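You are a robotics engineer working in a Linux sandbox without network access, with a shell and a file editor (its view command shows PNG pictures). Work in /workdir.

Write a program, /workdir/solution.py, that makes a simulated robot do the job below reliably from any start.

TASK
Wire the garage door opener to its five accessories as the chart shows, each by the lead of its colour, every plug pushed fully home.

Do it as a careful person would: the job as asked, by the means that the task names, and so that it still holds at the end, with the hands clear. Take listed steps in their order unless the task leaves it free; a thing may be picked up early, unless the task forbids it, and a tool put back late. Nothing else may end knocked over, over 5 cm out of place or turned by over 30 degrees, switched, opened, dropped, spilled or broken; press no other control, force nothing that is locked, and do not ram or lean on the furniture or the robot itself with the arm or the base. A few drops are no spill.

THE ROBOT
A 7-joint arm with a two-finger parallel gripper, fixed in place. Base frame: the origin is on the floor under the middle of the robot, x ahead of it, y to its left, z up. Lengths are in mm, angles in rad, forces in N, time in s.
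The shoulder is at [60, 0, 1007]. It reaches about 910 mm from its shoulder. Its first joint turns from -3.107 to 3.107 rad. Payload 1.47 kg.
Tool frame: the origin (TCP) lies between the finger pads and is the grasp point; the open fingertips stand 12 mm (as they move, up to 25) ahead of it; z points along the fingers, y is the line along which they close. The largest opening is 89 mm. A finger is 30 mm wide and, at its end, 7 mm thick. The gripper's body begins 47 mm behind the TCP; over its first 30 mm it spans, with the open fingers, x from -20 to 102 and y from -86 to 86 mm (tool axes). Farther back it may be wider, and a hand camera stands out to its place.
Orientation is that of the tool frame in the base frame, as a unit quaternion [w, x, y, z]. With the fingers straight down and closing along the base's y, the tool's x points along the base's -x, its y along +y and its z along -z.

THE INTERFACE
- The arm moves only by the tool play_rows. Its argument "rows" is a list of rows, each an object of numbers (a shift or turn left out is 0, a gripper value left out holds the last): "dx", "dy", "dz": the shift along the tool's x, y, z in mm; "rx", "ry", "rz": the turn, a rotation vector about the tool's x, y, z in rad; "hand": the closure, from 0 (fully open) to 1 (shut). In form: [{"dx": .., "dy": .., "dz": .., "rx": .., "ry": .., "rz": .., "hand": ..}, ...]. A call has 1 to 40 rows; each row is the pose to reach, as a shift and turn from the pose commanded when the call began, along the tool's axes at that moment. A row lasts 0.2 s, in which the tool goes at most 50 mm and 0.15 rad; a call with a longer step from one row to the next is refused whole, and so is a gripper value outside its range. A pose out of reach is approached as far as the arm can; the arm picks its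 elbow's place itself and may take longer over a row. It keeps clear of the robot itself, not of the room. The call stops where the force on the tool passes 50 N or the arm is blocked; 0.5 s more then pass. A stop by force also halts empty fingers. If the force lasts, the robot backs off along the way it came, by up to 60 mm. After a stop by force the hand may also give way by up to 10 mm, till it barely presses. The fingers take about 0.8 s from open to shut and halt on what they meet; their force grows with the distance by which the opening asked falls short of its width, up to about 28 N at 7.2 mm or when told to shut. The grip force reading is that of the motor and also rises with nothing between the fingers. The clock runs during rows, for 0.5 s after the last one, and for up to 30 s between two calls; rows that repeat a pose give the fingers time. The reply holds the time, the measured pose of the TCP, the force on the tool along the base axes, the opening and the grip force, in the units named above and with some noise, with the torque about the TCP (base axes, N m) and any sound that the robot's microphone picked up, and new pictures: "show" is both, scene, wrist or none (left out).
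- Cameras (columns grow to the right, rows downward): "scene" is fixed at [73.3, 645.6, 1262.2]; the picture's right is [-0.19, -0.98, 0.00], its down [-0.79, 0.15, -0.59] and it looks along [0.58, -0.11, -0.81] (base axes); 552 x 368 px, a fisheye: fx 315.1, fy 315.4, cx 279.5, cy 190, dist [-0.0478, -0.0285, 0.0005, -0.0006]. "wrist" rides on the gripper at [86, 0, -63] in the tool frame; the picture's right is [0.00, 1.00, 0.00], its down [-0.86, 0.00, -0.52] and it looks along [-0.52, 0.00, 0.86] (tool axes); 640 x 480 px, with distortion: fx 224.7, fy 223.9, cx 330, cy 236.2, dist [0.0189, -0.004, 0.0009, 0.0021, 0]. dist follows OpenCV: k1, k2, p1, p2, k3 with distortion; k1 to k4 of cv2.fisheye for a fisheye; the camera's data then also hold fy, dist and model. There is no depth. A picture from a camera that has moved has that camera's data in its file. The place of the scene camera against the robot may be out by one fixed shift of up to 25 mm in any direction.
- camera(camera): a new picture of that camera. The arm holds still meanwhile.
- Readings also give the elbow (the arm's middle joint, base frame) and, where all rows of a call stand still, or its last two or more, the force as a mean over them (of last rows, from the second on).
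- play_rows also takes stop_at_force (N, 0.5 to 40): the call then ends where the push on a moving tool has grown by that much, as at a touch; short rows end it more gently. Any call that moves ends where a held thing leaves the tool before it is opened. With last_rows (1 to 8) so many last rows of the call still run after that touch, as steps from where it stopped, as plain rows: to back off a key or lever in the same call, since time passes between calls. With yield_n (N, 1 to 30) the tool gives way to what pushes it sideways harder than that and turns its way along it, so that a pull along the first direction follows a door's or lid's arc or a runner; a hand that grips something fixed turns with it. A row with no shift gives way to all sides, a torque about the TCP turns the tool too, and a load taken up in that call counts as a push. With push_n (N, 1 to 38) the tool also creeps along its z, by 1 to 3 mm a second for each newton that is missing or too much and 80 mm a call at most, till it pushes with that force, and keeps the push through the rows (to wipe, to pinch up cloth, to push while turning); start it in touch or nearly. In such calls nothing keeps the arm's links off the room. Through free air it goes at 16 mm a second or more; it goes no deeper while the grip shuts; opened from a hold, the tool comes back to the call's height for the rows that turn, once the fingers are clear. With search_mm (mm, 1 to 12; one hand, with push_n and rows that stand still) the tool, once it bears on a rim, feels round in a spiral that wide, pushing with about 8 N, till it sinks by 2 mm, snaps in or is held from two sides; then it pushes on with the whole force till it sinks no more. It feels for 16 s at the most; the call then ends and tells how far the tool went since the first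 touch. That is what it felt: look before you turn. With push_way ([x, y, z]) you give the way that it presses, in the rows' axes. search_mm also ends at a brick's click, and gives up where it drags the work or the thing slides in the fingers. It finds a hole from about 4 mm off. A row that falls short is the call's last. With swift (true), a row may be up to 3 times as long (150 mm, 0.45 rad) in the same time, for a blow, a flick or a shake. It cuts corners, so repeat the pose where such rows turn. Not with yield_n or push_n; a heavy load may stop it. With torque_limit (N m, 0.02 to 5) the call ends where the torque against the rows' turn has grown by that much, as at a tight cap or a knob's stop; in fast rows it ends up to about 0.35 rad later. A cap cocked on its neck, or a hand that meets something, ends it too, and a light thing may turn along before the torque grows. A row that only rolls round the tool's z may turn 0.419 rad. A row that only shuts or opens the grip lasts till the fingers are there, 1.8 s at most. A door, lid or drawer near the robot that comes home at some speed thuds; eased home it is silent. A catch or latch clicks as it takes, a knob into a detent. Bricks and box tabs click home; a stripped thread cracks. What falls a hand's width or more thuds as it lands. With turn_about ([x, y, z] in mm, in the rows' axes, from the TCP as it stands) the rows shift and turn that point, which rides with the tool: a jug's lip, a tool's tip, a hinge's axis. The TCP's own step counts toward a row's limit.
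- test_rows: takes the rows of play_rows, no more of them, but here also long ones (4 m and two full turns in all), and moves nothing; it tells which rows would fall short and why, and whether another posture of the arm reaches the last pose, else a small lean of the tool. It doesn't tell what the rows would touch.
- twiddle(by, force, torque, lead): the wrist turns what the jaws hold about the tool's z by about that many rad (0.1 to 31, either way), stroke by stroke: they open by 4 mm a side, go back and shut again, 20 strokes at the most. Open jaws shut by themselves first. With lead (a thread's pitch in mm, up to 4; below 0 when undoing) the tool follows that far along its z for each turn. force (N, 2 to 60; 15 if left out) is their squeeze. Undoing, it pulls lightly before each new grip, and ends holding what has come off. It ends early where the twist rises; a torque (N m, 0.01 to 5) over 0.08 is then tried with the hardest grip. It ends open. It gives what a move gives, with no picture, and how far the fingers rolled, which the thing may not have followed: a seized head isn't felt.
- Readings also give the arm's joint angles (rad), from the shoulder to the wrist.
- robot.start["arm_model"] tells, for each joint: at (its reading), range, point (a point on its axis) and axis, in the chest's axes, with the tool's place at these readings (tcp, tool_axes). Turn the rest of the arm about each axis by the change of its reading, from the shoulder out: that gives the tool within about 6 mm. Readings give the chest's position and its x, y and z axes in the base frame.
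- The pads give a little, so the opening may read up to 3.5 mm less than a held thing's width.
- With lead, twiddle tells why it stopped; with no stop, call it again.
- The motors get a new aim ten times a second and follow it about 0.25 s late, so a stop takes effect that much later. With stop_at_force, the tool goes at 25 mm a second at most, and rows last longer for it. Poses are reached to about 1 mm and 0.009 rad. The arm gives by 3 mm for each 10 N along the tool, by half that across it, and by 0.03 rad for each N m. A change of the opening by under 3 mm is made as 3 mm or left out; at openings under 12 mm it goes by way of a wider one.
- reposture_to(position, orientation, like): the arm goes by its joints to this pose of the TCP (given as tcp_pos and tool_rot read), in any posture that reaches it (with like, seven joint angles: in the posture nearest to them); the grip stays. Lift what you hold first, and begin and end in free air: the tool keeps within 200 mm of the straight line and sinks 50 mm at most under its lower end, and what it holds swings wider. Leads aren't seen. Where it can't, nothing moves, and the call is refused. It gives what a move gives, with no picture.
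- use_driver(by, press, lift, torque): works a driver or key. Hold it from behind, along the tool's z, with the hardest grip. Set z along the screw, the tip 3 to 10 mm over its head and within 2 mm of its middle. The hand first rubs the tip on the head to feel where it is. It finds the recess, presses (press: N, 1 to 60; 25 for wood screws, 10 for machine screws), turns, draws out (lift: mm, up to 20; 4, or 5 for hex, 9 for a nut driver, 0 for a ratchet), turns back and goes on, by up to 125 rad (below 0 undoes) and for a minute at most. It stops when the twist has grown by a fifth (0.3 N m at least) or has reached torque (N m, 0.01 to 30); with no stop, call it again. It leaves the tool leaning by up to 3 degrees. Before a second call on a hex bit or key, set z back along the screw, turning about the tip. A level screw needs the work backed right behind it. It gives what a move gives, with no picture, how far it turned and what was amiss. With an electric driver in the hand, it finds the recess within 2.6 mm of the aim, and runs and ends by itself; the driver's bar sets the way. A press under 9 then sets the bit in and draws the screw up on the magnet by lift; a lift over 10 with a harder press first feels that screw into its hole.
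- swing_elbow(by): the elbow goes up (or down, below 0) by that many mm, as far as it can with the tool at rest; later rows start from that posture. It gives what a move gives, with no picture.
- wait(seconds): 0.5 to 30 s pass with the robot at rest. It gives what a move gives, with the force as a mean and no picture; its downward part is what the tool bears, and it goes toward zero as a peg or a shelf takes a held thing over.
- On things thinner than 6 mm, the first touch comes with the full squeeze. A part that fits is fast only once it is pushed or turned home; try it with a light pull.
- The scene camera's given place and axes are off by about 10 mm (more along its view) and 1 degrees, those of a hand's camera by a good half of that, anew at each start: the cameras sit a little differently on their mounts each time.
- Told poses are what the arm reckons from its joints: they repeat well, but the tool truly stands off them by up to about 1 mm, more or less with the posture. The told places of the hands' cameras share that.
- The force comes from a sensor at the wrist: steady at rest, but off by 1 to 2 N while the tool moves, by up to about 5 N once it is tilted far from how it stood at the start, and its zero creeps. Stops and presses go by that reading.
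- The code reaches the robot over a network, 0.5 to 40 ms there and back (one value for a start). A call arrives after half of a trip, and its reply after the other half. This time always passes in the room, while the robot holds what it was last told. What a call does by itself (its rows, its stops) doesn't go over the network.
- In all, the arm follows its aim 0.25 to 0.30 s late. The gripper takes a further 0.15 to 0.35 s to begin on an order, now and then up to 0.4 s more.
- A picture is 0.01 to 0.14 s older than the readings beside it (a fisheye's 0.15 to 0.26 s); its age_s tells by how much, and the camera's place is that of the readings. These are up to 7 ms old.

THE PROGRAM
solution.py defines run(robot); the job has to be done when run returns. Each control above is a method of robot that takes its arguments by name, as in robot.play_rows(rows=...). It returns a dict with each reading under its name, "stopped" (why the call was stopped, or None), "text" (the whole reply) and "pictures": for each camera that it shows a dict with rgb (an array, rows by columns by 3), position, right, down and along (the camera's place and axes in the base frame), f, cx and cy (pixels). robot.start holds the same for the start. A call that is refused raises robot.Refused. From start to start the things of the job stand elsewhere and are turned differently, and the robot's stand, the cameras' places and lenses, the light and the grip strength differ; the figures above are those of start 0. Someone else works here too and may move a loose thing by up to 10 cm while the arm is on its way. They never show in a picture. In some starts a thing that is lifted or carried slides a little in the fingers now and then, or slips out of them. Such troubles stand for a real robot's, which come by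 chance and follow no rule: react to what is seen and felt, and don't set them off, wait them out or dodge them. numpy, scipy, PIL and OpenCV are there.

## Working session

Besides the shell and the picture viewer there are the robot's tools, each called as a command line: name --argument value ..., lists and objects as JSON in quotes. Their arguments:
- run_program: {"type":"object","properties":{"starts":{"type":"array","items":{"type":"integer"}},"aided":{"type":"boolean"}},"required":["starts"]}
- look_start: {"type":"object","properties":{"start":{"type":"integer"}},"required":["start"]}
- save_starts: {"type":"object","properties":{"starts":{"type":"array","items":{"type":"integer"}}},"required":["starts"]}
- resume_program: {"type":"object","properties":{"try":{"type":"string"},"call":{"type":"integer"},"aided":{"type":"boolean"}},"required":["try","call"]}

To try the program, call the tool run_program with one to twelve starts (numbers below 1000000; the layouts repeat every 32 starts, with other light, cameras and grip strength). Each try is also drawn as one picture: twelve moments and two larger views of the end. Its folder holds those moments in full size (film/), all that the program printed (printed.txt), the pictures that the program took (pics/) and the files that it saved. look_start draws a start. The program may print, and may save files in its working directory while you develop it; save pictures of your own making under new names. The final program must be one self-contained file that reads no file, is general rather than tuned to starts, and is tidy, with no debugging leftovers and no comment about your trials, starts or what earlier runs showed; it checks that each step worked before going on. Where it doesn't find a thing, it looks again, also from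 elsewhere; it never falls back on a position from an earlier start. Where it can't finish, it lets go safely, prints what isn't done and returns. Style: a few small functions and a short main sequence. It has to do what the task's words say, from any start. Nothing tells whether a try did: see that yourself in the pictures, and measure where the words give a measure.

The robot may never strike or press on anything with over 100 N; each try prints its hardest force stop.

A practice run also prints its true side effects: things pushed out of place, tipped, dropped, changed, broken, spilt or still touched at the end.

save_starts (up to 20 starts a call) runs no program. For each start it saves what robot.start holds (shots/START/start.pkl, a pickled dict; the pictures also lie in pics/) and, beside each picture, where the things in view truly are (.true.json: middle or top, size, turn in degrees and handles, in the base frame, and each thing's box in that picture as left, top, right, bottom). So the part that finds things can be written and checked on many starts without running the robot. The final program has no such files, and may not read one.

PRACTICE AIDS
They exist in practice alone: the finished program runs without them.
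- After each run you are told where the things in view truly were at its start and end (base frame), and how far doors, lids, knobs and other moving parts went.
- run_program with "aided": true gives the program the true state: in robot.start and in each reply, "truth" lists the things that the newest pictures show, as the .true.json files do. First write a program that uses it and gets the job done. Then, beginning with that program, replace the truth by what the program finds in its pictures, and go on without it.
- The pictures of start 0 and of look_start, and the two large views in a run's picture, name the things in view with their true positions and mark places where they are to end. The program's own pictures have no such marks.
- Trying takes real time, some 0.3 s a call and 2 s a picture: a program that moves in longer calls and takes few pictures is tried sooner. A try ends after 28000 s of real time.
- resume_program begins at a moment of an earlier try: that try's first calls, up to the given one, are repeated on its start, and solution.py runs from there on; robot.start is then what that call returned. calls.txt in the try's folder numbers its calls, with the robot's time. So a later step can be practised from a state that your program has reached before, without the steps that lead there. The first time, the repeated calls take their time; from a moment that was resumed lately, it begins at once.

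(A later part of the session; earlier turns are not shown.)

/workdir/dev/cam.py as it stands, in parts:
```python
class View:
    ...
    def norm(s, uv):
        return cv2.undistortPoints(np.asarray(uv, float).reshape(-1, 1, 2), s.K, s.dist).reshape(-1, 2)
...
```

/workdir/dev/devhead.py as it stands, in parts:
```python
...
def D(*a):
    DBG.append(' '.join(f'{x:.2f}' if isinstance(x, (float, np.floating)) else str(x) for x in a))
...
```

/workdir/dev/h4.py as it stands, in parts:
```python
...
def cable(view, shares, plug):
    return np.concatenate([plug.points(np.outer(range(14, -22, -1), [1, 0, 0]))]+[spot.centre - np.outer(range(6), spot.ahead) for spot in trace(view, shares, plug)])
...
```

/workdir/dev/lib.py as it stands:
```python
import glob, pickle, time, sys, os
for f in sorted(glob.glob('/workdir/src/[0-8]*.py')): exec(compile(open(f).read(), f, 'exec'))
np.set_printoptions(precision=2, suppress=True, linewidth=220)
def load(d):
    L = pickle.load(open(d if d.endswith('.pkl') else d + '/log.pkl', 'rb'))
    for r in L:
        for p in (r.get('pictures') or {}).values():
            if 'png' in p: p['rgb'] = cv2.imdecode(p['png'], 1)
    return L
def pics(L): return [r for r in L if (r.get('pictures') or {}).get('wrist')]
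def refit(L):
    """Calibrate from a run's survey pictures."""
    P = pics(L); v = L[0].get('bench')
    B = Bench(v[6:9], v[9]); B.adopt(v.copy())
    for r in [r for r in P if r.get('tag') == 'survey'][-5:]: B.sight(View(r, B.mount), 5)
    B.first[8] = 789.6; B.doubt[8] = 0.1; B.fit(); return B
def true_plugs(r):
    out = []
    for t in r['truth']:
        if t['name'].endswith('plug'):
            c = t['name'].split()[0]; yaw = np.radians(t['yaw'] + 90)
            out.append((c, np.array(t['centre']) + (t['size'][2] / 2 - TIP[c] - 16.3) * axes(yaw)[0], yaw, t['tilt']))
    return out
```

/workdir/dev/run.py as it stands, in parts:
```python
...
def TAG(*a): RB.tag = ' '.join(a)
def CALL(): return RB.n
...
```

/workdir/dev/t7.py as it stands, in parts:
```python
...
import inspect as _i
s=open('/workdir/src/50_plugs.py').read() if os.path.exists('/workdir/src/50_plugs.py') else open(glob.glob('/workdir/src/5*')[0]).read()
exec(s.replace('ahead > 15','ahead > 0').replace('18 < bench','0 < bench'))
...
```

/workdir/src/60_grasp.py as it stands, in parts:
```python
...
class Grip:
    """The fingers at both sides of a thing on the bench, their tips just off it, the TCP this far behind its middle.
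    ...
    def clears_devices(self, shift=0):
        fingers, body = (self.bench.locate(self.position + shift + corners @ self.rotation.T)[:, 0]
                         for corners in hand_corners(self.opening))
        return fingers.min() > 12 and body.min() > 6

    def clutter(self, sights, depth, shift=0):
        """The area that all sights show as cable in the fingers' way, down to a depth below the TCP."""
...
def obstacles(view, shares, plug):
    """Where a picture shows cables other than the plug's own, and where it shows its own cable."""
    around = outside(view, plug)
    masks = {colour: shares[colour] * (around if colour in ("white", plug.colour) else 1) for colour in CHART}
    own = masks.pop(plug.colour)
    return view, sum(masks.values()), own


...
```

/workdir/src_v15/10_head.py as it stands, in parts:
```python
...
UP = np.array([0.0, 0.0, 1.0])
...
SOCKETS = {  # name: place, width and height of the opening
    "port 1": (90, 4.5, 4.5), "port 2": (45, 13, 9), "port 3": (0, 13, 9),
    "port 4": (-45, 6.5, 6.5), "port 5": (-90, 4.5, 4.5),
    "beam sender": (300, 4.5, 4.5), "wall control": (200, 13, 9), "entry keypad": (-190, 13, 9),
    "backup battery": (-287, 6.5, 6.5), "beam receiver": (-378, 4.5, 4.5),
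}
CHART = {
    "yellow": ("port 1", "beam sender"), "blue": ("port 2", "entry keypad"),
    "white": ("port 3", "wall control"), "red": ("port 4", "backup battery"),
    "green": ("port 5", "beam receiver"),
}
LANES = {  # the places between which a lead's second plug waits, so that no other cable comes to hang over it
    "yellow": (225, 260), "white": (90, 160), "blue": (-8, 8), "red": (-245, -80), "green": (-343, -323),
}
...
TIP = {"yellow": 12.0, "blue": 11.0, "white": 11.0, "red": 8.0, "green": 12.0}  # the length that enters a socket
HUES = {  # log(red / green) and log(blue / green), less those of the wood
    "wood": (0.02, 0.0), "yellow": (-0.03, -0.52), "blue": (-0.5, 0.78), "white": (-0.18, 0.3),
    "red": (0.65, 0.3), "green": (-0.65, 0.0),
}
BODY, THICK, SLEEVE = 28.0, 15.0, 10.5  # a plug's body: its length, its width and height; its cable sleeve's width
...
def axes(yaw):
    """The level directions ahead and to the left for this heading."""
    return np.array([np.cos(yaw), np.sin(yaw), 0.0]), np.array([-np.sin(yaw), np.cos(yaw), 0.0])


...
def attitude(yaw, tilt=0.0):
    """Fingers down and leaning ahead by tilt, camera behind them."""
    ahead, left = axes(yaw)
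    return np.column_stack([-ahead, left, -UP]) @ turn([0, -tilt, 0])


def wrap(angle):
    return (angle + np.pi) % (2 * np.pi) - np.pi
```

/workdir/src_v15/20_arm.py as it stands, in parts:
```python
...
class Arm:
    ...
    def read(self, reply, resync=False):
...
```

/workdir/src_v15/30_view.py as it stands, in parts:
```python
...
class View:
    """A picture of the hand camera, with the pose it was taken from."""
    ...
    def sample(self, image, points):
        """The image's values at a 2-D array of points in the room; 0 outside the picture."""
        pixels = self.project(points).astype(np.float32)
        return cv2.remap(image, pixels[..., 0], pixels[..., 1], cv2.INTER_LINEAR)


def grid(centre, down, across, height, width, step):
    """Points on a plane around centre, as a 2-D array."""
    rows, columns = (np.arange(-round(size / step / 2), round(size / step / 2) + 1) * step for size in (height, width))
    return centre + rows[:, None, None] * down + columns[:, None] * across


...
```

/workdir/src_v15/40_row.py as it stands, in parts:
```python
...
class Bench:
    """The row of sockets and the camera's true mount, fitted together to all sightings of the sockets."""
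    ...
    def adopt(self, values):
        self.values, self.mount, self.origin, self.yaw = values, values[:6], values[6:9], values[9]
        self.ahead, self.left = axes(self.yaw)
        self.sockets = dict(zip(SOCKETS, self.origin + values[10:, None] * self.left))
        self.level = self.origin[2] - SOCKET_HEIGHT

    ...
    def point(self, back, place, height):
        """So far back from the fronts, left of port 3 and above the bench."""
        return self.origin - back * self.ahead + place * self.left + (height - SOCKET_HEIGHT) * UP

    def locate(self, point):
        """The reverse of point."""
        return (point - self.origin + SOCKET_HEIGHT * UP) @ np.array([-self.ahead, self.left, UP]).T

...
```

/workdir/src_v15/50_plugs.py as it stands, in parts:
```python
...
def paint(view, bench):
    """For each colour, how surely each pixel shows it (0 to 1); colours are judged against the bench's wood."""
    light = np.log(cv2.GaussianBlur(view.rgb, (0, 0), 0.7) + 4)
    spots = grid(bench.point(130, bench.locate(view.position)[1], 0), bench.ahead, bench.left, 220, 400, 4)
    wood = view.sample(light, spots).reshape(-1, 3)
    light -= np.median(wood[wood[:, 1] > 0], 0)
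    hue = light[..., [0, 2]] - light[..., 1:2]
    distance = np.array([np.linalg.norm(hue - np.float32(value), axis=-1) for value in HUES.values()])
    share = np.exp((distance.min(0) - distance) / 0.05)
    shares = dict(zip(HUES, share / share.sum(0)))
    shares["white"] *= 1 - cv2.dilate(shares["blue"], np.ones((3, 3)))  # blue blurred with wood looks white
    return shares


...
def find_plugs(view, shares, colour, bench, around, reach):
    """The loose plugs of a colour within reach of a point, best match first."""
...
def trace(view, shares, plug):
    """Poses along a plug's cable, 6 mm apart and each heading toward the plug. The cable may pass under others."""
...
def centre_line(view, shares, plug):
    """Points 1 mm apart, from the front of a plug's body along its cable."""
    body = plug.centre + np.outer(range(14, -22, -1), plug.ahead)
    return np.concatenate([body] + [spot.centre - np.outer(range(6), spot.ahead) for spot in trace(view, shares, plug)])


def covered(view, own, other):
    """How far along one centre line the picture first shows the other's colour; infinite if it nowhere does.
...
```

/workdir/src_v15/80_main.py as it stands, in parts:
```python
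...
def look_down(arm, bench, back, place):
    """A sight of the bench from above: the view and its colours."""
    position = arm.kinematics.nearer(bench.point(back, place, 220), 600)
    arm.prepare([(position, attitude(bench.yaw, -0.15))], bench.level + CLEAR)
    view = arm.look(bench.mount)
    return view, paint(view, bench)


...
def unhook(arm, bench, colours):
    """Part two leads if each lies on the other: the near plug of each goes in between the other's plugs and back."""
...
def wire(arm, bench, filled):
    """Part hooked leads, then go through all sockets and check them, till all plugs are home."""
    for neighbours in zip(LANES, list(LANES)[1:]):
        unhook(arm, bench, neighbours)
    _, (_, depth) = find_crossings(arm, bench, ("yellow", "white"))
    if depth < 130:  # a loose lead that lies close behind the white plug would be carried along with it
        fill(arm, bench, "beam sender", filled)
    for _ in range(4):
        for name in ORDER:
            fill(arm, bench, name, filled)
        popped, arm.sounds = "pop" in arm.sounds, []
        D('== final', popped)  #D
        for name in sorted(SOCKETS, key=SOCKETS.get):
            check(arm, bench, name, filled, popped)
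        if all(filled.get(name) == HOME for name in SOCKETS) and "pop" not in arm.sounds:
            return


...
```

View /workdir/view/a.png

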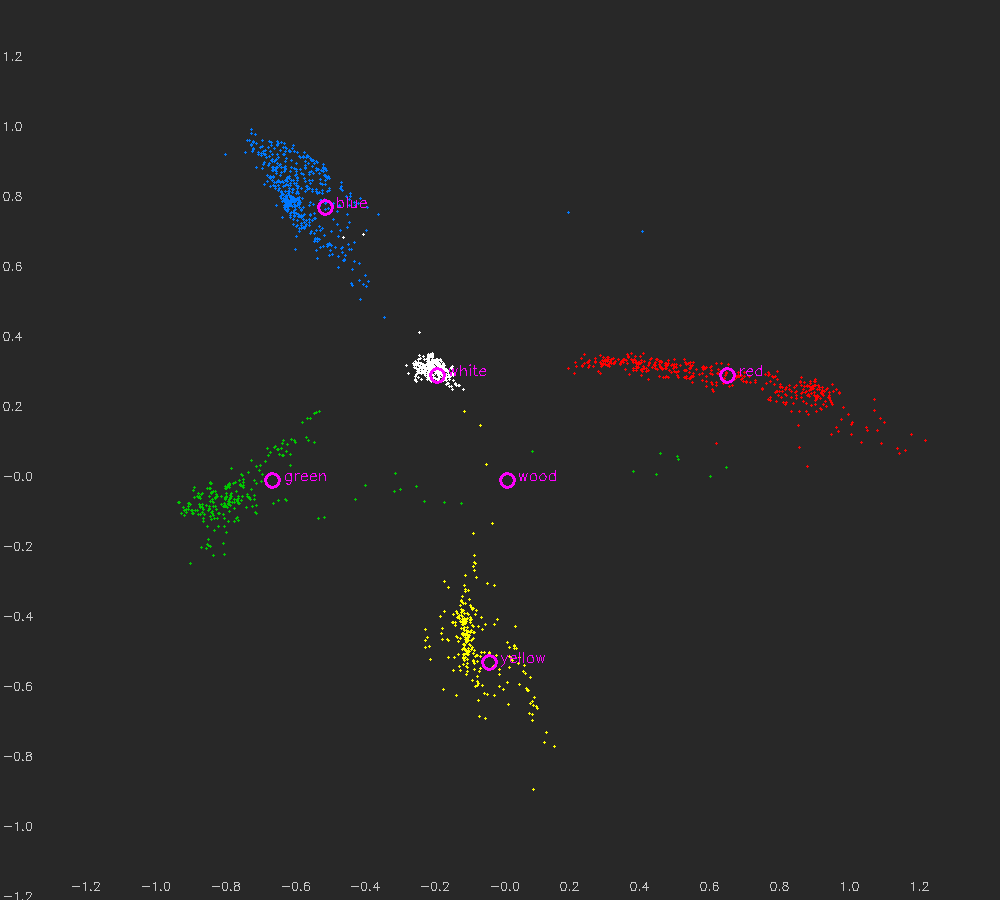

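```bash
cd /workdir && cat > dev/t12.py <<'E'
exec(open('/workdir/dev/lib.py').read())
from multiprocessing import Pool
def mkpaint(extra):
    def paint(view, bench):
        light = np.log(cv2.GaussianBlur(view.rgb, (0, 0), 0.7) + 4)
        spots = grid(bench.point(130, bench.locate(view.position)[1], 0), bench.ahead, bench.left, 220, 400, 4)
        wood = view.sample(light, spots).reshape(-1, 3)
        light -= np.median(wood[wood[:, 1] > 0], 0)
        hue = light[..., [0, 2]] - light[..., 1:2]
        distance = np.array([np.min([np.linalg.norm(hue - np.float32(value), axis=-1) for value in [v]+extra.get(k,[])],0) for k,v in HUES.items()])
        share = np.exp((distance.min(0) - distance) / 0.05)
        shares = dict(zip(HUES, share / share.sum(0)))
        shares["white"] *= 1 - cv2.dilate(shares["blue"], np.ones((3, 3)))
        return shares
    return paint
V=[mkpaint({}),mkpaint({'red':[(0.35,0.45)]}),mkpaint({'red':[(0.33,0.35)]})]
def job(d):
    L=load(d); v=L[0]['bench'].copy(); B=Bench(v[6:9],v[9]); v[8]=790.4; B.adopt(v); out=[]
    for r in pics(L)[6:]:
        if 'truth' not in r or 'tcp_pos' not in r: continue
        loc=B.locate(np.array(r['tcp_pos']))
        if loc[2]<100 or not -330<loc[1]<-40: continue
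        T=[(p,yaw) for c,p,yaw,tilt in true_plugs(r) if c=='red']
        loose=[(p,y) for p,y in T if abs(p[2]-747.5)<1.5 and np.linalg.norm((p-r['tcp_pos'])[:2])<(200 if loc[2]>200 else 60) and B.locate(p)[0]>loc[0]-60]
        if not loose or len(out)>=7: continue
        view=View(r,B.mount); row=[]
        for pt in V:
            ps=find_plugs(view,pt(view,B),'red',B,np.array(r['tcp_pos'])-50*B.ahead,200 if loc[2]>200 else 60)
            res=[]
            for p,y in loose:
                q=min(ps,key=lambda q:np.linalg.norm((q.centre-p)[:2]),default=None)
                if q is None or np.linalg.norm((q.centre-p)[:2])>10: res.append((0,np.nan,np.nan,np.nan))
                else: res.append((q.score,(q.centre-p)@axes(y)[0],(q.centre-p)@axes(y)[1],np.degrees(wrap(q.yaw-y))))
            false=[q.score for q in ps if B.locate(q.centre)[0]>40 and all(np.linalg.norm((q.centre-p)[:2])>25 for p,y in T)]
            row.append((res,max(false,default=0)))
        out.append((loc[2]>200,row))
    return out
with Pool(2) as p: R=sum(p.map(job,sorted(glob.glob('/workdir/runs/01[568]_*')+glob.glob('/workdir/runs/023_*')),1),[])
for far in (True,False):
  for i in range(len(V)):
    A=np.array([x for f,row in R if f==far for x in row[i][0]]); F=np.array([row[i][1] for f,row in R if f==far])
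    print('far' if far else 'near',i,len(A),'score pct',np.percentile(A[:,0],[1,3,10,50]),'<.55',(A[:,0]<.55).sum(),'err med',np.nanmedian(A[:,1:],0),'p95',np.nanpercentile(abs(A[:,1:]),95,0),'false>.42',(F>.42).sum(),F.max().round(2))
E
time OMP_NUM_THREADS=1 timeout 570 python3 dev/t12.py
```

```text
far 0 517 score pct [0.49 0.67 0.86 0.98] <.55 8 err med [-0.26 -0.65 -0.06] p95 [2.87 3.09 2.69] false>.42 9 0.54
far 1 517 score pct [0.83 0.88 0.94 0.98] <.55 0 err med [-0.08 -0.6   0.03] p95 [2.74 2.82 2.72] false>.42 8 0.54
far 2 517 score pct [0.87 0.92 0.95 0.99] <.55 0 err med [ 0.14 -0.42  0.44] p95 [2.52 2.51 2.69] false>.42 11 0.54
near 0 93 score pct [0. 0. 0. 1.] <.55 13 err med [-0.93  0.11 -0.06] p95 [5.25 2.83 2.63] false>.42 1 0.56
near 1 93 score pct [0. 0. 0. 1.] <.55 14 err med [-0.75  0.1  -0.11] p95 [5.25 2.81 2.41] false>.42 1 0.59
near 2 93 score pct [0. 0. 0. 1.] <.55 14 err med [-0.76  0.13 -0.11] p95 [4.92 2.76 2.36] false>.42 2 0.59
real	1m18.317s
user	2m5.194s
sys	0m7.212s
```

```bash
cd /workdir && grep -n "def find_crossings" -A48 src/80_main.py; grep -n "def tug" -A30 src/60_grasp.py; cat dev/devhead.py | head -60; cat dev/run.py
```

```text
103:def find_crossings(arm, bench, colours):
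104-    """For each of two neighbouring leads: its plugs, first the one next to the other lead; and how far from that
105-    plug it passes under the other lead."""
106-    place = np.mean([SOCKETS[name][0] for colour in colours for name in CHART[colour]])
107-    TAG('over hook', *colours)  #D
108-    sight = look_down(arm, bench, 120, place)
109-    seen = [find_plugs(*sight, colour, bench, bench.point(150, place, 0), 260)[:2] for colour in colours]
110-    leads = [sorted([plug for plug in plugs if plug.score > 0.5], key=lambda plug: side * plug.centre @ bench.left)
111-             for plugs, side in zip(seen, (1, -1))]
112-    if min(map(len, leads)) < 2:
113-        D('== hook', *colours, 'call', CALL(), 'not seen', [len(lead) for lead in leads])  #D
114-        return leads, (np.inf, np.inf)
115-    lines = [centre_line(*sight, lead[0]) for lead in leads]
116-    depths = covered(sight[0], *lines), covered(sight[0], *lines[::-1])  #D
117-    D('== hook', *colours, 'call', CALL(), depths, [(bench.locate(p.centre)[:2].round(), round(np.degrees(wrap(p.yaw - bench.yaw)))) for p in sum(leads, [])])  #D
118-    return leads, (covered(sight[0], *lines), covered(sight[0], *lines[::-1]))
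119-
120-
121-def between(bench, plugs):
122-    """A spot between a lead's two plugs: ahead of them where there is room, else behind them."""
123-    middle, ahead = np.mean([(plug.centre, plug.ahead) for plug in plugs], 0)
124-    centre = middle + 50 * ahead * (1 if bench.locate(middle)[0] > 115 else -1)
125-    return centre, np.arctan2(ahead[1], ahead[0])
126-
127-
128-def unhook(arm, bench, colours):
129-    """Part two leads if each lies on the other: the near plug of each goes in between the other's plugs and back."""
130-    leads, depths = find_crossings(arm, bench, colours)
131-    if np.inf in depths:
132-        return
133-    hook = leads if depths[0] > depths[1] else leads[::-1]  # first the lead that is on top near the plugs
134-    outward = [(lead[0], Plug(lead[0].colour, *between(bench, other))) for lead, other in zip(hook, hook[::-1])]
135-    for expected, spot in outward + [move[::-1] for move in outward]:
136-        spot = Plug(spot.colour, spot.centre - max(0, 65 - bench.locate(spot.centre)[0]) * bench.ahead, spot.yaw)
137-        for _ in range(2):
138-            TAG('over unhook', expected.colour)  #D
139-            sight = look_down(arm, bench, 120, bench.locate(expected.centre)[1])
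140-            plugs = find_plugs(*sight, expected.colour, bench, expected.centre, 36)
141-            plugs = [plug for plug in plugs if plug.score > 0.42]
142-            D('== unhook', expected.colour, 'call', CALL(), bench.locate(expected.centre)[:2].round(), [(bench.locate(p.centre)[:2].round(), round(np.degrees(wrap(p.yaw - bench.yaw))), round(float(p.score), 2)) for p in plugs])  #D
143-            if plugs and park(arm, bench, sight, min(plugs, key=expected.distance), spot, 50):
144-                break
145-        else:
146-            return
147-
148-
149-# ---- Wiring and checking ----
150-
151-def connect(arm, bench, sight, plug, name, filled):
152:def tug(arm, bench, sight, plug, lane):
153-    """Draw a plug that is hard to grip into the open by its cable. Tells whether the fingers got the cable."""
154-    sights, options = [obstacles(*sight, plug)], []
155-    for index, spot in list(enumerate(trace(*sight, plug)))[3:29]:
156-        for skew in (0, -0.5, 0.5, np.pi, np.pi - 0.5, np.pi + 0.5):
157-            grip = Grip(bench, spot, 0.0, skew, behind=0)
158-            if grip.clears_devices():
159-                awkward = 4 * abs(index - 7) + 30 * abs(np.sin(skew)) + 20 * abs(wrap(spot.yaw + skew - bench.yaw))
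160-                options.append((grip.clutter(sights, 24) + awkward, grip))
161-    for _, grip in sorted(options, key=lambda option: option[0])[:24:3]:
162-        position, rotation = grip.pose
163-        back, place, height = bench.locate(position)
164-        back, place = np.clip(back, 110, 170), place + np.clip(np.clip(place, *lane) - place, -70, 70)
165-        poses = [(position + 20 * UP, rotation), (bench.point(back, place, height + 20), attitude(bench.yaw)),
166-                 (bench.point(back + 55, place, height + 6), attitude(bench.yaw))]
167-        if arm.prepare([(position + 100 * UP, rotation), grip.pose, *poses], bench.level + CLEAR):
168-            arm.move(opening=grip.opening)
169-            touch_down(arm, position)
170-            TAG('tug', plug.colour)  #D
171-            arm.move(opening=0, rest=1)
172-            SHOW(arm)  #D
173-            D('  tug', bench.locate(position)[:2].round(), 'cost', _, 'w', arm.width)  #D
174-            holding = 1 < arm.width < 7
175-            if holding:
176-                arm.move(*poses[-1], via=poses[:-1], step=8, stop_at_force=5)
177-                D('  tugged', arm.stopped)  #D
178-            let_go(arm, bench)
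179-            return holding
180-    return False
181-    D('  no tug', len(options))  #D

import pickle, time
np.set_printoptions(precision=2, suppress=True, linewidth=220)
class Rec:
    """Development wrapper: logs all replies."""
    def __init__(s, robot):
        s.r = robot; s.start = robot.start; s.Refused = robot.Refused; s.log = [dict(robot.start)]; s.tag = ''; s.n = 0; s.truth = robot.start.get('truth')
    def __getattr__(s, name):
        def call(**kw):
            try: r = getattr(s.r, name)(**kw)
            except s.Refused as e:
                D('REFUSED', name, e); raise
            s.n += 1
            d = dict(r); d['tag'] = s.tag; d['call'] = s.n; d['name'] = name
            if d.get('pictures'): s.truth = d.get('truth')
            s.log.append(d)
            odd = {k: v for k, v in r.items() if k not in ('stopped', 'text', 't', 'tcp_pos', 'tool_rot', 'contact_force', 'mean force', 'ft_torque', 'gripper_width', 'gripper_force', 'joint angles', 'elbow', "joints allow a turn about the tool's z of", 'chest position', 'chest axes', 'truth', 'pictures', 'stops so far') and not str(v).startswith('the force on the tool changed by')}
            odd.pop('taken', None)
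            if odd: D('  note', s.n, odd)
            return r
        return call
    def save(s):
        for d in s.log:
            for p in (d.get('pictures') or {}).values():
                p2 = dict(p); p2['png'] = cv2.imencode('.png', p2.pop('rgb'))[1]; d['pictures'] = dict(d['pictures']); d['pictures'][[k for k, v in d['pictures'].items() if v is p][0]] = p2
        pickle.dump(s.log, open('log.pkl', 'wb')); open('dbg.txt', 'w').write('\n'.join(DBG))
DBG = []
def D(*a):
    DBG.append(' '.join(f'{x:.2f}' if isinstance(x, (float, np.floating)) else str(x) for x in a))
NL = [0, 0]
def LIMIT(x):
    NL[0] += 1; return 13 if 'press' in FORCED and NL[0] % 3 == 0 else x
def SKEWS(x):
    NL[1] += 1; return ((0.6, -0.3, 0.3, -0.6)[NL[1] // 3 % 4],) + x if 'skew' in FORCED and NL[1] % 3 == 2 else x
def SHOW(arm): RB.camera(camera='wrist')
FORCED = ()
RB = None
def TAG(*a): RB.tag = ' '.join(a)
def CALL(): return RB.n
def BENCH(b):
    RB.log[0]['bench'] = b.values.copy(); RB.bench = b
    D('bench', b.mount[:3], b.origin, np.degrees(b.yaw), len(b.sightings))
def TRUE(arm, held, colour):
    if not RB.truth: return ''
    P = [(np.array(t['centre']) + (t['size'][2] / 2 - TIP[colour] - 17.0) * axes(np.radians(t['yaw'] + 90))[0], t['yaw'], t['tilt']) for t in RB.truth if t['name'] == colour + ' plug']
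    if not P: return ''
    c = arm.position + arm.rotation @ held; p = min(P, key=lambda p: np.linalg.norm(p[0] - c)); b = RB.bench
    return 'true', (np.array([b.ahead, b.left, UP]) @ (p[0] - c)).round(1), round(np.degrees(wrap(np.radians(p[1] + 90) - b.yaw))), p[2]
def run(robot):
    global RB
    RB = Rec(robot)
    try: main(RB)
    finally: RB.save()
```

```bash
cd /workdir && CROP=170,190,500,480 python3 dev/sheet.py 2.4 2 025/271:37-39
```

```text
(no output)
```

View /workdir/view/a.png

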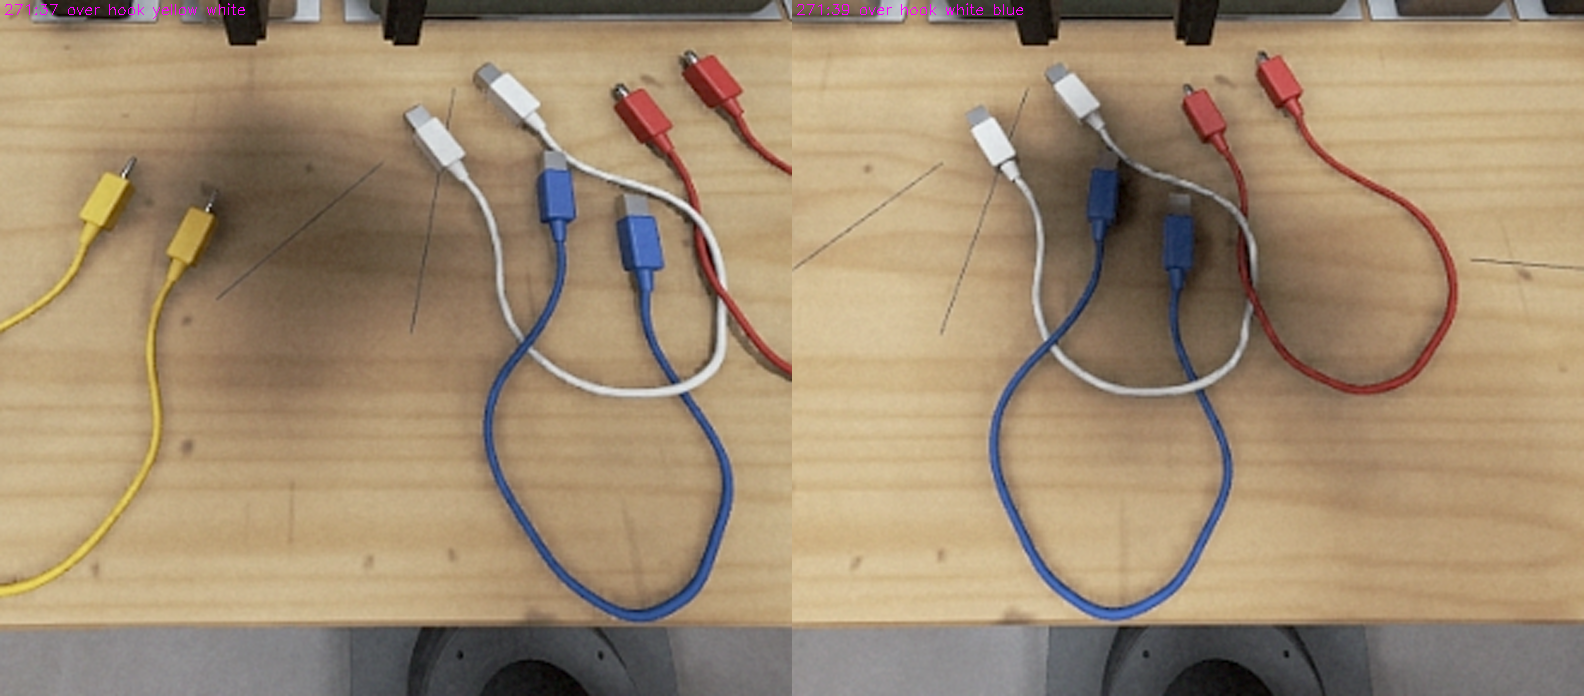

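```bash
cd /workdir && python3 - <<'E'
import re
def sub(p,old,new):
    s=open(p).read(); assert s.count(old)==1,(p,old); open(p,'w').write(s.replace(old,new))
sub('src/10_head.py','''HUES = {  # log(red / green) and log(blue / green), less those of the wood
    "wood": (0.02, 0.0), "yellow": (-0.03, -0.52), "blue": (-0.5, 0.78), "white": (-0.18, 0.3),
    "red": (0.65, 0.3), "green": (-0.65, 0.0),
}''','''HUES = {  # log(red / green) and log(blue / green), less those of the wood; red turns pink in glare
    "wood": [(0.02, 0.0)], "yellow": [(-0.03, -0.52)], "blue": [(-0.5, 0.78)], "white": [(-0.18, 0.3)],
    "red": [(0.65, 0.3), (0.35, 0.38)], "green": [(-0.65, 0.0)],
}''')
sub('src/50_plugs.py','''    distance = np.array([np.linalg.norm(hue - np.float32(value), axis=-1) for value in HUES.values()])
''','''    distance = np.array([np.linalg.norm(hue - np.float32(known)[:, None, None], axis=-1).min(0)
                         for known in HUES.values()])
''')
sub('src/80_main.py','''    """For each of two neighbouring leads: its plugs, first the one next to the other lead; and how far from that
    plug it passes under the other lead."""
    place = np.mean([SOCKETS[name][0] for colour in colours for name in CHART[colour]])
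    TAG('over hook', *colours)  #D
    sight = look_down(arm, bench, 120, place)
    seen = [find_plugs(*sight, colour, bench, bench.point(150, place, 0), 260)[:2] for colour in colours]
    leads = [sorted([plug for plug in plugs if plug.score > 0.5], key=lambda plug: side * plug.centre @ bench.left)
             for plugs, side in zip(seen, (1, -1))]
    if min(map(len, leads)) < 2:
        D('== hook', *colours, 'call', CALL(), 'not seen', [len(lead) for lead in leads])  #D
        return leads, (np.inf, np.inf)
    lines = [centre_line(*sight, lead[0]) for lead in leads]
    depths = covered(sight[0], *lines), covered(sight[0], *lines[::-1])  #D
    D('== hook', *colours, 'call', CALL(), depths, [(bench.locate(p.centre)[:2].round(), round(np.degrees(wrap(p.yaw - bench.yaw)))) for p in sum(leads, [])])  #D
    return leads, (covered(sight[0], *lines), covered(sight[0], *lines[::-1]))
''','''    """For each of two leads, the left one first: its plugs, first the one next to the other lead; and how far from
    that plug it passes under the other lead."""
    place = np.mean([SOCKETS[name][0] for colour in colours for name in CHART[colour]])
    for back, aside in ((120, 0), (140, 70), (140, -70)):
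        TAG('over hook', *colours)  #D
        sight = look_down(arm, bench, back, place + aside)
        seen = [find_plugs(*sight, colour, bench, bench.point(150, place, 0), 260)[:2] for colour in colours]
        leads = [sorted([plug for plug in plugs if plug.score > 0.5], key=lambda plug: side * plug.centre @ bench.left)
                 for plugs, side in zip(seen, (1, -1))]
        if min(map(len, leads)) == 2:
            lines = [centre_line(*sight, lead[0]) for lead in leads]
            depths = covered(sight[0], *lines), covered(sight[0], *lines[::-1])  #D
            D('== hook', *colours, 'call', CALL(), depths, [(bench.locate(p.centre)[:2].round(), round(np.degrees(wrap(p.yaw - bench.yaw)))) for p in sum(leads, [])])  #D
            return leads, (covered(sight[0], *lines), covered(sight[0], *lines[::-1]))
        D('== hook', *colours, 'call', CALL(), 'not seen', [len(lead) for lead in leads])  #D
    return leads, (np.inf, np.inf)
''')
sub('src/60_grasp.py','''    """Draw a plug that is hard to grip into the open by its cable. Tells whether the fingers got the cable."""
    sights, options = [obstacles(*sight, plug)], []
    for index, spot in list(enumerate(trace(*sight, plug)))[3:29]:
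        for skew in (0, -0.5, 0.5, np.pi, np.pi - 0.5, np.pi + 0.5):
            grip = Grip(bench, spot, 0.0, skew, behind=0)
            if grip.clears_devices():
                awkward = 4 * abs(index - 7) + 30 * abs(np.sin(skew)) + 20 * abs(wrap(spot.yaw + skew - bench.yaw))
                options.append((grip.clutter(sights, 24) + awkward, grip))
    for _, grip in sorted(options, key=lambda option: option[0])[:24:3]:
        position, rotation = grip.pose
        back, place, height = bench.locate(position)
        back, place = np.clip(back, 110, 170), place + np.clip(np.clip(place, *lane) - place, -70, 70)
        poses = [(position + 20 * UP, rotation), (bench.point(back, place, height + 20), attitude(bench.yaw)),
                 (bench.point(back + 55, place, height + 6), attitude(bench.yaw))]
''','''    """Draw a plug that is hard to grip into the open by its cable. Tells whether the fingers got the cable.

    The cable is turned toward the devices meanwhile, so that the plug doesn't swing out over the bench's edge.
    """
    sights, options = [obstacles(*sight, plug)], []
    for index, spot in list(enumerate(trace(*sight, plug)))[3:29]:
        swing = np.clip(wrap(bench.yaw - spot.yaw), -np.pi / 2, np.pi / 2)
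        for skew in (0, -0.5, 0.5, np.pi, np.pi - 0.5, np.pi + 0.5):
            grip, heading = Grip(bench, spot, 0.0, skew, behind=0), wrap(spot.yaw + skew + swing / 2 - bench.yaw)
            if grip.clears_devices():
                awkward = 4 * abs(index - 7) + 30 * abs(np.sin(skew)) + 20 * (abs(heading) + abs(swing) / 2)
                options.append((grip.clutter(sights, 24) + awkward, grip, attitude(spot.yaw + skew + swing)))
    for _, grip, turned in sorted(options, key=lambda option: option[0])[:24:3]:
        position, rotation = grip.pose
        back, place, height = bench.locate(position)
        back, place = np.clip(back, 110, 170), place + np.clip(np.clip(place, *lane) - place, -70, 70)
        poses = [(position + 20 * UP, rotation), (bench.point(back, place, height + 20), turned),
                 (bench.point(back + 55, place, height + 6), turned)]
''')
sub('src/80_main.py','''    for neighbours in zip(LANES, list(LANES)[1:]):
        unhook(arm, bench, neighbours)
''','''    colours = list(LANES)
    for pair in [*zip(colours, colours[1:]), *zip(colours, colours[2:])]:
        unhook(arm, bench, pair)
''')
E
bash dev/mk.sh dev/run.py; python3 dev/sum.py 'runs/025_start303' | cut -c1-200 | head -40; grep -n "^==" runs/025_start303/dbg.txt | cut -c1-170 | head -50
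```

```text
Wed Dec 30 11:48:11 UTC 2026
##### runs/025_start303
feel 739.31  140 -100 0
feel 740.61 139.93 -99.94 -1.3 
felt 740.49
hook yellow white #35 inf,inf 138,222,-22,119,269,-19,85,89,34,56,42,35
hook white blue #37 inf,inf 56,43,37,85,88,35,117,25,-5,142,-14,-4
hook blue red #41 inf,inf 143,-16,-5,117,24,-4, 69,-33,27, 47,-78,24
hook red green #45 inf,inf  46,-80,26, 69,-35,28, 45,-313,4, 43,-365,0
hook yellow white #49 inf,inf 138,222,-22,118,269,-20,86,88,33,56,42,36
green beam receiver #53  43,-364,1,0.96, 45,-313,4,0.93 | cl4 e0,0:0 s0.99 | T-1.2,1.4,-0.3,0,90 | p7.0:4,0,0 | max13 OK | max24 OK | g0.0
green beam receiver #89  45,-313,3,0.9 | park at [ 130. -338.] | laid
green beam receiver #109  117,-325,39,0.97
red backup battery #111  47,-80,25,0.99, 68,-35,28,1.0 | T-1.3,0.4,-0.6,0,90 | p4.9:14,-1,-3 | max17 OK | max23 OK | g0.4
red backup battery #143  69,-32,42,0.99 | park at [ 90. -182.] | cl28 e0,0:24 s1.00 | laid
red backup battery #163  83,-174,-1,0.99
white wall control #165 102,67,69,0.98, 58,-97,30,0.97 | way 0.26 -0.60 | weak close view [0.59] 0.59 | putting back None 15.30 [-0.1 -0.12 0.69] | laid
white wall control #184 99,68,31,0.97, 22,-97,3,0.84 | way 0.26 -0.30 | T-2.,0.8,0.5,0,87 | rise 3.45 | levelled 9.88 False | p9.0:11,2,-3 | SEARCH 5.72[-19.7 -0.3 -0.0] | max24 OK | max26 OK | g0.0
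white wall control #224  19,-83,-47,0.67 | park at [150. 95.] | way None None
white wall control #226  20,-81,134,0.71 | park at [150. 95.] | way None None
white wall control #228  20,-81,-48,0.67 | tug [129. 42.] cost 413.06 w 3.60 | tugged True | snag [169.79 91.36 126.61] [ 0.2 0.7 -0.8] stopped in row 7: the force on the tool changed by | snag [169.0
white wall control #247 110,-19,-70,0.94 | park at [ 90. 132.] | cl416 e30,-0:0 s0.88 | laid! | snag [110.37 56.61 82.81] [ 3.9 -2.2 -0.5] stopped in row 3: the force on the tool changed by
blue port 2 #269 121,55,-87,0.7,135,96,-62,0.76 | cl172 e20,-25:8 s0.61 | w 0.00
blue port 2 #284 128,102,-50,0.8,116,56,-89,0.81 | park at [150. 3.] | cl180 e20,-25:0 s0.85 | laid!
blue port 2 #301 162,77,-47,0.97,150,1,-49,0.96 | cl52 e20,-0:12 s1.00 | w 20.70 | T-3.3,0.5,-0.2,1,90 | rise 2.95 | levelled 8.45 False | p9.0:16,2,-4 | SEARCH 5.00[-19. 0.5 -0.3] | max21 OK | max22 
blue port 2 #349 187,-7,-90,0.99
green beam receiver #353  118,-325,39,0.97
red port 4 #355 80,15,19,1.0 | FLIP | cl92 e-20,-0:12 s0.96 | T-0.6,0.2,0.5,0,94 | p2.8:9,0,-1 | max11 OK | max22 OK | g1.0
white wall control #388 16,18,-42,0.68 | park at [ 90. 140.] | way None None
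white wall control #390 16,18,-42,0.68 | park at [ 90. 140.] | way None None
white wall control #392 16,18,-42,0.68 | tug [125. 101.] cost 200.65 w 2.40 | tugged False | snag [178.78 102.17 142.31] [ 1.4 2.3 -2.5] stopped in row 7: the force on the tool changed by
white wall control #409  25,120,-165,0.61
blue entry keypad #413 211,59,-128,0.99 | T0.,1.2,-0.9,-9,90 | p14.5:13,-0,-4 | SEARCH 14.35[-28.3 7.2 -3.1] | putting back None 14.70 [-0.3 0.2 -0.8] | laid
blue entry keypad #441 83,-9,-43,0.95 | FLIP | T4.7,-0.,0.1,179,90 | p7.3:7,0,-0 | max16 OK | max25 OK | g1.0
yellow beam sender #473 119,270,-19,0.99,137,222,-22,0.99 | T-1.7,0.2,-0.5,0,90 | p7.0:4,1,-1 | max15 OK | max22 OK | g0.2
yellow beam sender #506 134,221,-41,1.0
white port 3 #508  23,163,74,0.75 | way None None
white port 3 #510  23,163,74,0.73 | way None None
white port 3 #512  23,163,74,0.73 | tug [51. 48.] cost 504.20 w 7.20
white port 3 #528  15,149,70,0.75 | way None None
white port 3 #530  16,149,70,0.75 | way None None
2:== feel 739.31 [ 140. -100.    0.]
3:== feel 740.61 [139.93 -99.94  -1.3 ]
4:== felt 740.49
5:== hook yellow white call 35 (inf, inf) [(array([138., 222.]), -22), (array([119., 269.]), -19), (array([85., 89.]), 34), (array([56., 42.]), 35)]
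6:== hook white blue call 37 (inf, inf) [(array([56., 43.]), 37), (array([85., 88.]), 35), (array([117.,  25.]), -5), (array([142., -14.]), -4)]
7:== hook blue red call 41 (inf, inf) [(array([143., -16.]), -5), (array([117.,  24.]), -4), (array([ 69., -33.]), 27), (array([ 47., -78.]), 24)]
8:== hook red green call 45 (inf, inf) [(array([ 46., -80.]), 26), (array([ 69., -35.]), 28), (array([  45., -313.]), 4), (array([  43., -365.]), 0)]
9:== hook yellow white call 49 (inf, inf) [(array([138., 222.]), -22), (array([118., 269.]), -20), (array([86., 88.]), 33), (array([56., 42.]), 36)]
10:== green beam receiver call 53 [(array([  43., -364.]), 1, 0.96), (array([  45., -313.]), 4, 0.93)]
24:== green beam receiver call 89 [(array([  45., -313.]), 3, 0.9)]
31:== green beam receiver call 109 [(array([ 117., -325.]), 39, 0.97)]
32:== red backup battery call 111 [(array([ 47., -80.]), 25, 0.99), (array([ 68., -35.]), 28, 1.0)]
46:== red backup battery call 143 [(array([ 69., -32.]), 42, 0.99)]
53:== red backup battery call 163 [(array([  83., -174.]), -1, 0.99)]
54:== white wall control call 165 [(array([102.,  67.]), 69, 0.98), (array([ 58., -97.]), 30, 0.97)]
62:== white wall control call 184 [(array([99., 68.]), 31, 0.97), (array([ 22., -97.]), 3, 0.84)]
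79:== white wall control call 224 [(array([ 19., -83.]), -47, 0.67)]
82:== white wall control call 226 [(array([ 20., -81.]), 134, 0.71)]
85:== white wall control call 228 [(array([ 20., -81.]), -48, 0.67)]
90:== white wall control call 247 [(array([110., -19.]), -70, 0.94)]
98:== blue port 2 call 269 [(array([121.,  55.]), -87, 0.7), (array([135.,  96.]), -62, 0.76)]
102:== blue port 2 call 284 [(array([128., 102.]), -50, 0.8), (array([116.,  56.]), -89, 0.81)]
108:== blue port 2 call 301 [(array([162.,  77.]), -47, 0.97), (array([150.,   1.]), -49, 0.96)]
126:== blue port 2 call 349 [(array([187.,  -7.]), -90, 0.99)]
127:== green beam receiver call 353 [(array([ 118., -325.]), 39, 0.97)]
128:== red port 4 call 355 [(array([80., 15.]), 19, 1.0)]
142:== white wall control call 388 [(array([16., 18.]), -42, 0.68)]
145:== white wall control call 390 [(array([16., 18.]), -42, 0.68)]
148:== white wall control call 392 [(array([16., 18.]), -42, 0.68)]
152:== white wall control call 409 [(array([ 25., 120.]), -165, 0.61)]
153:== blue entry keypad call 413 [(array([211.,  59.]), -128, 0.99)]
166:== blue entry keypad call 441 [(array([83., -9.]), -43, 0.95)]
180:== yellow beam sender call 473 [(array([119., 270.]), -19, 0.99), (array([137., 222.]), -22, 0.99)]
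194:== yellow beam sender call 506 [(array([134., 221.]), -41, 1.0)]
195:== white port 3 call 508 [(array([ 23., 163.]), 74, 0.75)]
197:== white port 3 call 510 [(array([ 23., 163.]), 74, 0.73)]
199:== white port 3 call 512 [(array([ 23., 163.]), 74, 0.73)]
201:== white port 3 call 528 [(array([ 15., 149.]), 70, 0.75)]
203:== white port 3 call 530 [(array([ 16., 149.]), 70, 0.75)]
205:== white port 3 call 532 [(array([ 16., 149.]), 71, 0.75)]
206:== white port 3 call 536 [(array([ 15., 149.]), 70, 0.7)]
208:== white port 3 call 540 [(array([ 16., 149.]), 69, 0.71)]
210:== white port 3 call 544 [(array([ 16., 148.]), 70, 0.72)]
211:== white port 3 call 548 [(array([ 19., 145.]), 76, 0.71)]
213:== white port 3 call 550 [(array([ 19., 145.]), 77, 0.73)]
215:== white port 3 call 552 [(array([ 19., 145.]), 77, 0.74)]
216:== yellow port 1 call 554 [(array([135., 222.]), -41, 0.99)]
230:== green port 5 call 587 [(array([ 118., -325.]), 40, 0.96)]
244:== final False
255:== white wall control call 645 [(array([ 13., 148.]), 72, 0.84)]
```

```bash
cd /workdir && grep -c "colours\[2:\]" solution.py && grep -n "class Rec" solution.py
```

```text
1
1198:class Rec:
```

run_program --starts '[303,335,367,416]' --aided true

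```text
start 303: the program ran to its end; ended at 1244 s after 635 calls; force stops 0; side effects: none; picture: runs/027_start303/film.png
truly, at the start (base frame, mm): yellow lead middle [18.0, 561.0, 743.0]; yellow plug middle [124.0, 578.0, 747.0], turned -67.0 degrees; yellow plug middle [104.0, 626.0, 747.0], turned -67.0 degrees; blue lead middle [200.0, 369.0, 744.0]; blue plug middle [278.0, 455.0, 748.0], turned -50.0 degrees; blue plug middle [288.0, 408.0, 747.0], turned -48.0 degrees; white lead middle [264.0, 413.0, 744.0]; white plug middle [308.0, 509.0, 747.0], turned -7.0 degrees; white plug middle [255.0, 521.0, 747.0], turned -12.0 degrees; red lead middle [342.0, 342.0, 745.0]; red plug middle [352.0, 447.0, 747.0], turned -19.0 degrees; red plug middle [400.0, 430.0, 747.0], turned -21.0 degrees; green lead middle [518.0, 171.0, 743.0]; green plug middle [569.0, 266.0, 747.0], turned -42.0 degrees; green plug middle [607.0, 231.0, 747.0], turned -42.0 degrees
truly, at the end (base frame, mm): yellow lead middle [163.0, 582.0, 766.0]; yellow plug middle [305.0, 574.0, 790.0], turned -45.0 degrees; yellow plug middle [157.0, 723.0, 790.0], turned -45.0 degrees; blue lead middle [354.0, 398.0, 762.0]; blue plug middle [337.0, 542.0, 790.0], turned -44.0 degrees; white lead middle [233.0, 513.0, 761.0]; white plug middle [368.0, 510.0, 790.0], turned -45.0 degrees; white plug middle [227.0, 651.0, 790.0], turned -44.0 degrees; red lead middle [424.0, 332.0, 761.0]; red plug middle [399.0, 477.0, 790.0], turned -45.0 degrees; red plug middle [570.0, 306.0, 790.0], turned -45.0 degrees; green lead middle [479.0, 290.0, 771.0]; green plug middle [636.0, 244.0, 790.0], turned -46.0 degrees
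All ten plugs are home.

start 335: the program ran to its end; ended at 1438 s after 735 calls; force stops 0; side effects: none; picture: runs/027_start335/film.png
truly, at the start (base frame, mm): yellow lead middle [18.0, 561.0, 743.0]; yellow plug middle [124.0, 578.0, 747.0], turned -67.0 degrees; yellow plug middle [104.0, 626.0, 747.0], turned -67.0 degrees; blue lead middle [200.0, 369.0, 744.0]; blue plug middle [278.0, 455.0, 748.0], turned -50.0 degrees; blue plug middle [288.0, 408.0, 747.0], turned -48.0 degrees; white lead middle [264.0, 413.0, 744.0]; white plug middle [308.0, 509.0, 747.0], turned -7.0 degrees; white plug middle [255.0, 521.0, 747.0], turned -12.0 degrees; red lead middle [342.0, 342.0, 745.0]; red plug middle [352.0, 447.0, 747.0], turned -19.0 degrees; red plug middle [400.0, 430.0, 747.0], turned -21.0 degrees; green lead middle [518.0, 171.0, 743.0]; green plug middle [569.0, 266.0, 747.0], turned -42.0 degrees; green plug middle [607.0, 231.0, 747.0], turned -42.0 degrees
truly, at the end (base frame, mm): yellow lead middle [163.0, 582.0, 765.0]; yellow plug middle [305.0, 574.0, 790.0], turned -45.0 degrees; yellow plug middle [157.0, 723.0, 790.0], turned -45.0 degrees; blue lead middle [356.0, 400.0, 760.0]; blue plug middle [336.0, 542.0, 790.0], turned -46.0 degrees; white lead middle [232.0, 514.0, 761.0]; white plug middle [368.0, 510.0, 790.0], turned -45.0 degrees; white plug middle [227.0, 651.0, 790.0], turned -44.0 degrees; red lead middle [422.0, 333.0, 761.0]; red plug middle [399.0, 477.0, 790.0], turned -44.0 degrees; green lead middle [479.0, 290.0, 772.0]
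All ten plugs are home.

start 367: the program ran to its end; ended at 1295 s after 662 calls; force stops 0; side effects: none; picture: runs/027_start367/film.png
truly, at the start (base frame, mm): yellow lead middle [18.0, 561.0, 743.0]; yellow plug middle [124.0, 578.0, 747.0], turned -67.0 degrees; yellow plug middle [104.0, 626.0, 747.0], turned -67.0 degrees; blue lead middle [200.0, 369.0, 744.0]; blue plug middle [278.0, 455.0, 748.0], turned -50.0 degrees; blue plug middle [288.0, 408.0, 747.0], turned -48.0 degrees; white lead middle [264.0, 413.0, 744.0]; white plug middle [308.0, 509.0, 747.0], turned -7.0 degrees; white plug middle [255.0, 521.0, 747.0], turned -12.0 degrees; red lead middle [342.0, 342.0, 745.0]; red plug middle [352.0, 447.0, 747.0], turned -19.0 degrees; red plug middle [400.0, 430.0, 747.0], turned -21.0 degrees; green lead middle [518.0, 171.0, 743.0]; green plug middle [569.0, 266.0, 747.0], turned -42.0 degrees; green plug middle [607.0, 231.0, 747.0], turned -42.0 degrees
truly, at the end (base frame, mm): yellow lead middle [163.0, 581.0, 766.0]; yellow plug middle [305.0, 574.0, 789.0], turned -45.0 degrees; yellow plug middle [157.0, 722.0, 790.0], turned -44.0 degrees; blue lead middle [354.0, 398.0, 762.0]; blue plug middle [337.0, 542.0, 790.0], turned -44.0 degrees; white lead middle [233.0, 514.0, 760.0]; white plug middle [369.0, 510.0, 790.0], turned -45.0 degrees; white plug middle [227.0, 651.0, 790.0], turned -44.0 degrees
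All ten plugs are home.

start 416: the program ran to its end; ended at 1280 s after 659 calls; force stops 0; side effects: none; picture: runs/027_start416/film.png
truly, at the start (base frame, mm): yellow lead middle [393.0, 542.0, 743.0]; yellow plug middle [500.0, 525.0, 747.0], turned -85.0 degrees; yellow plug middle [495.0, 577.0, 747.0], turned -85.0 degrees; blue lead middle [404.0, 201.0, 743.0]; blue plug middle [510.0, 215.0, 747.0], turned -96.0 degrees; blue plug middle [504.0, 163.0, 747.0], turned -97.0 degrees; white lead middle [368.0, 283.0, 744.0]; white plug middle [466.0, 327.0, 747.0], turned -51.0 degrees; white plug middle [434.0, 367.0, 747.0], turned -51.0 degrees; red lead middle [361.0, 22.0, 744.0]; red plug middle [427.0, 101.0, 747.0], turned -55.0 degrees; red plug middle [465.0, 60.0, 747.0], turned -56.0 degrees; green lead middle [323.0, -5.0, 743.0]; green plug middle [436.0, -21.0, 748.0], turned -109.0 degrees; green plug middle [404.0, -67.0, 747.0], turned -112.0 degrees
truly, at the end (base frame, mm): yellow lead middle [477.0, 446.0, 765.0]; yellow plug middle [572.0, 340.0, 790.0], turned -90.0 degrees; yellow plug middle [572.0, 550.0, 790.0], turned -90.0 degrees; blue lead middle [482.0, 178.0, 762.0]; blue plug middle [571.0, 295.0, 790.0], turned -89.0 degrees; blue plug middle [571.0, 60.0, 790.0], turned -90.0 degrees; white lead middle [477.0, 351.0, 763.0]; white plug middle [571.0, 250.0, 790.0], turned -90.0 degrees; white plug middle [572.0, 450.0, 790.0], turned -90.0 degrees; red lead middle [484.0, 84.0, 761.0]; red plug middle [570.0, 205.0, 790.0], turned -90.0 degrees; red plug middle [570.0, -37.0, 790.0], turned -91.0 degrees; green lead middle [494.0, 16.0, 772.0]; green plug middle [572.0, 160.0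, 790.0], turned -90.0 degrees; green plug middle [572.0, -128.0, 790.0], turned -90.0 degrees; wiring chart middle [889.0, 623.0, 873.0], turned -85.0 degrees
All ten plugs are home.
```

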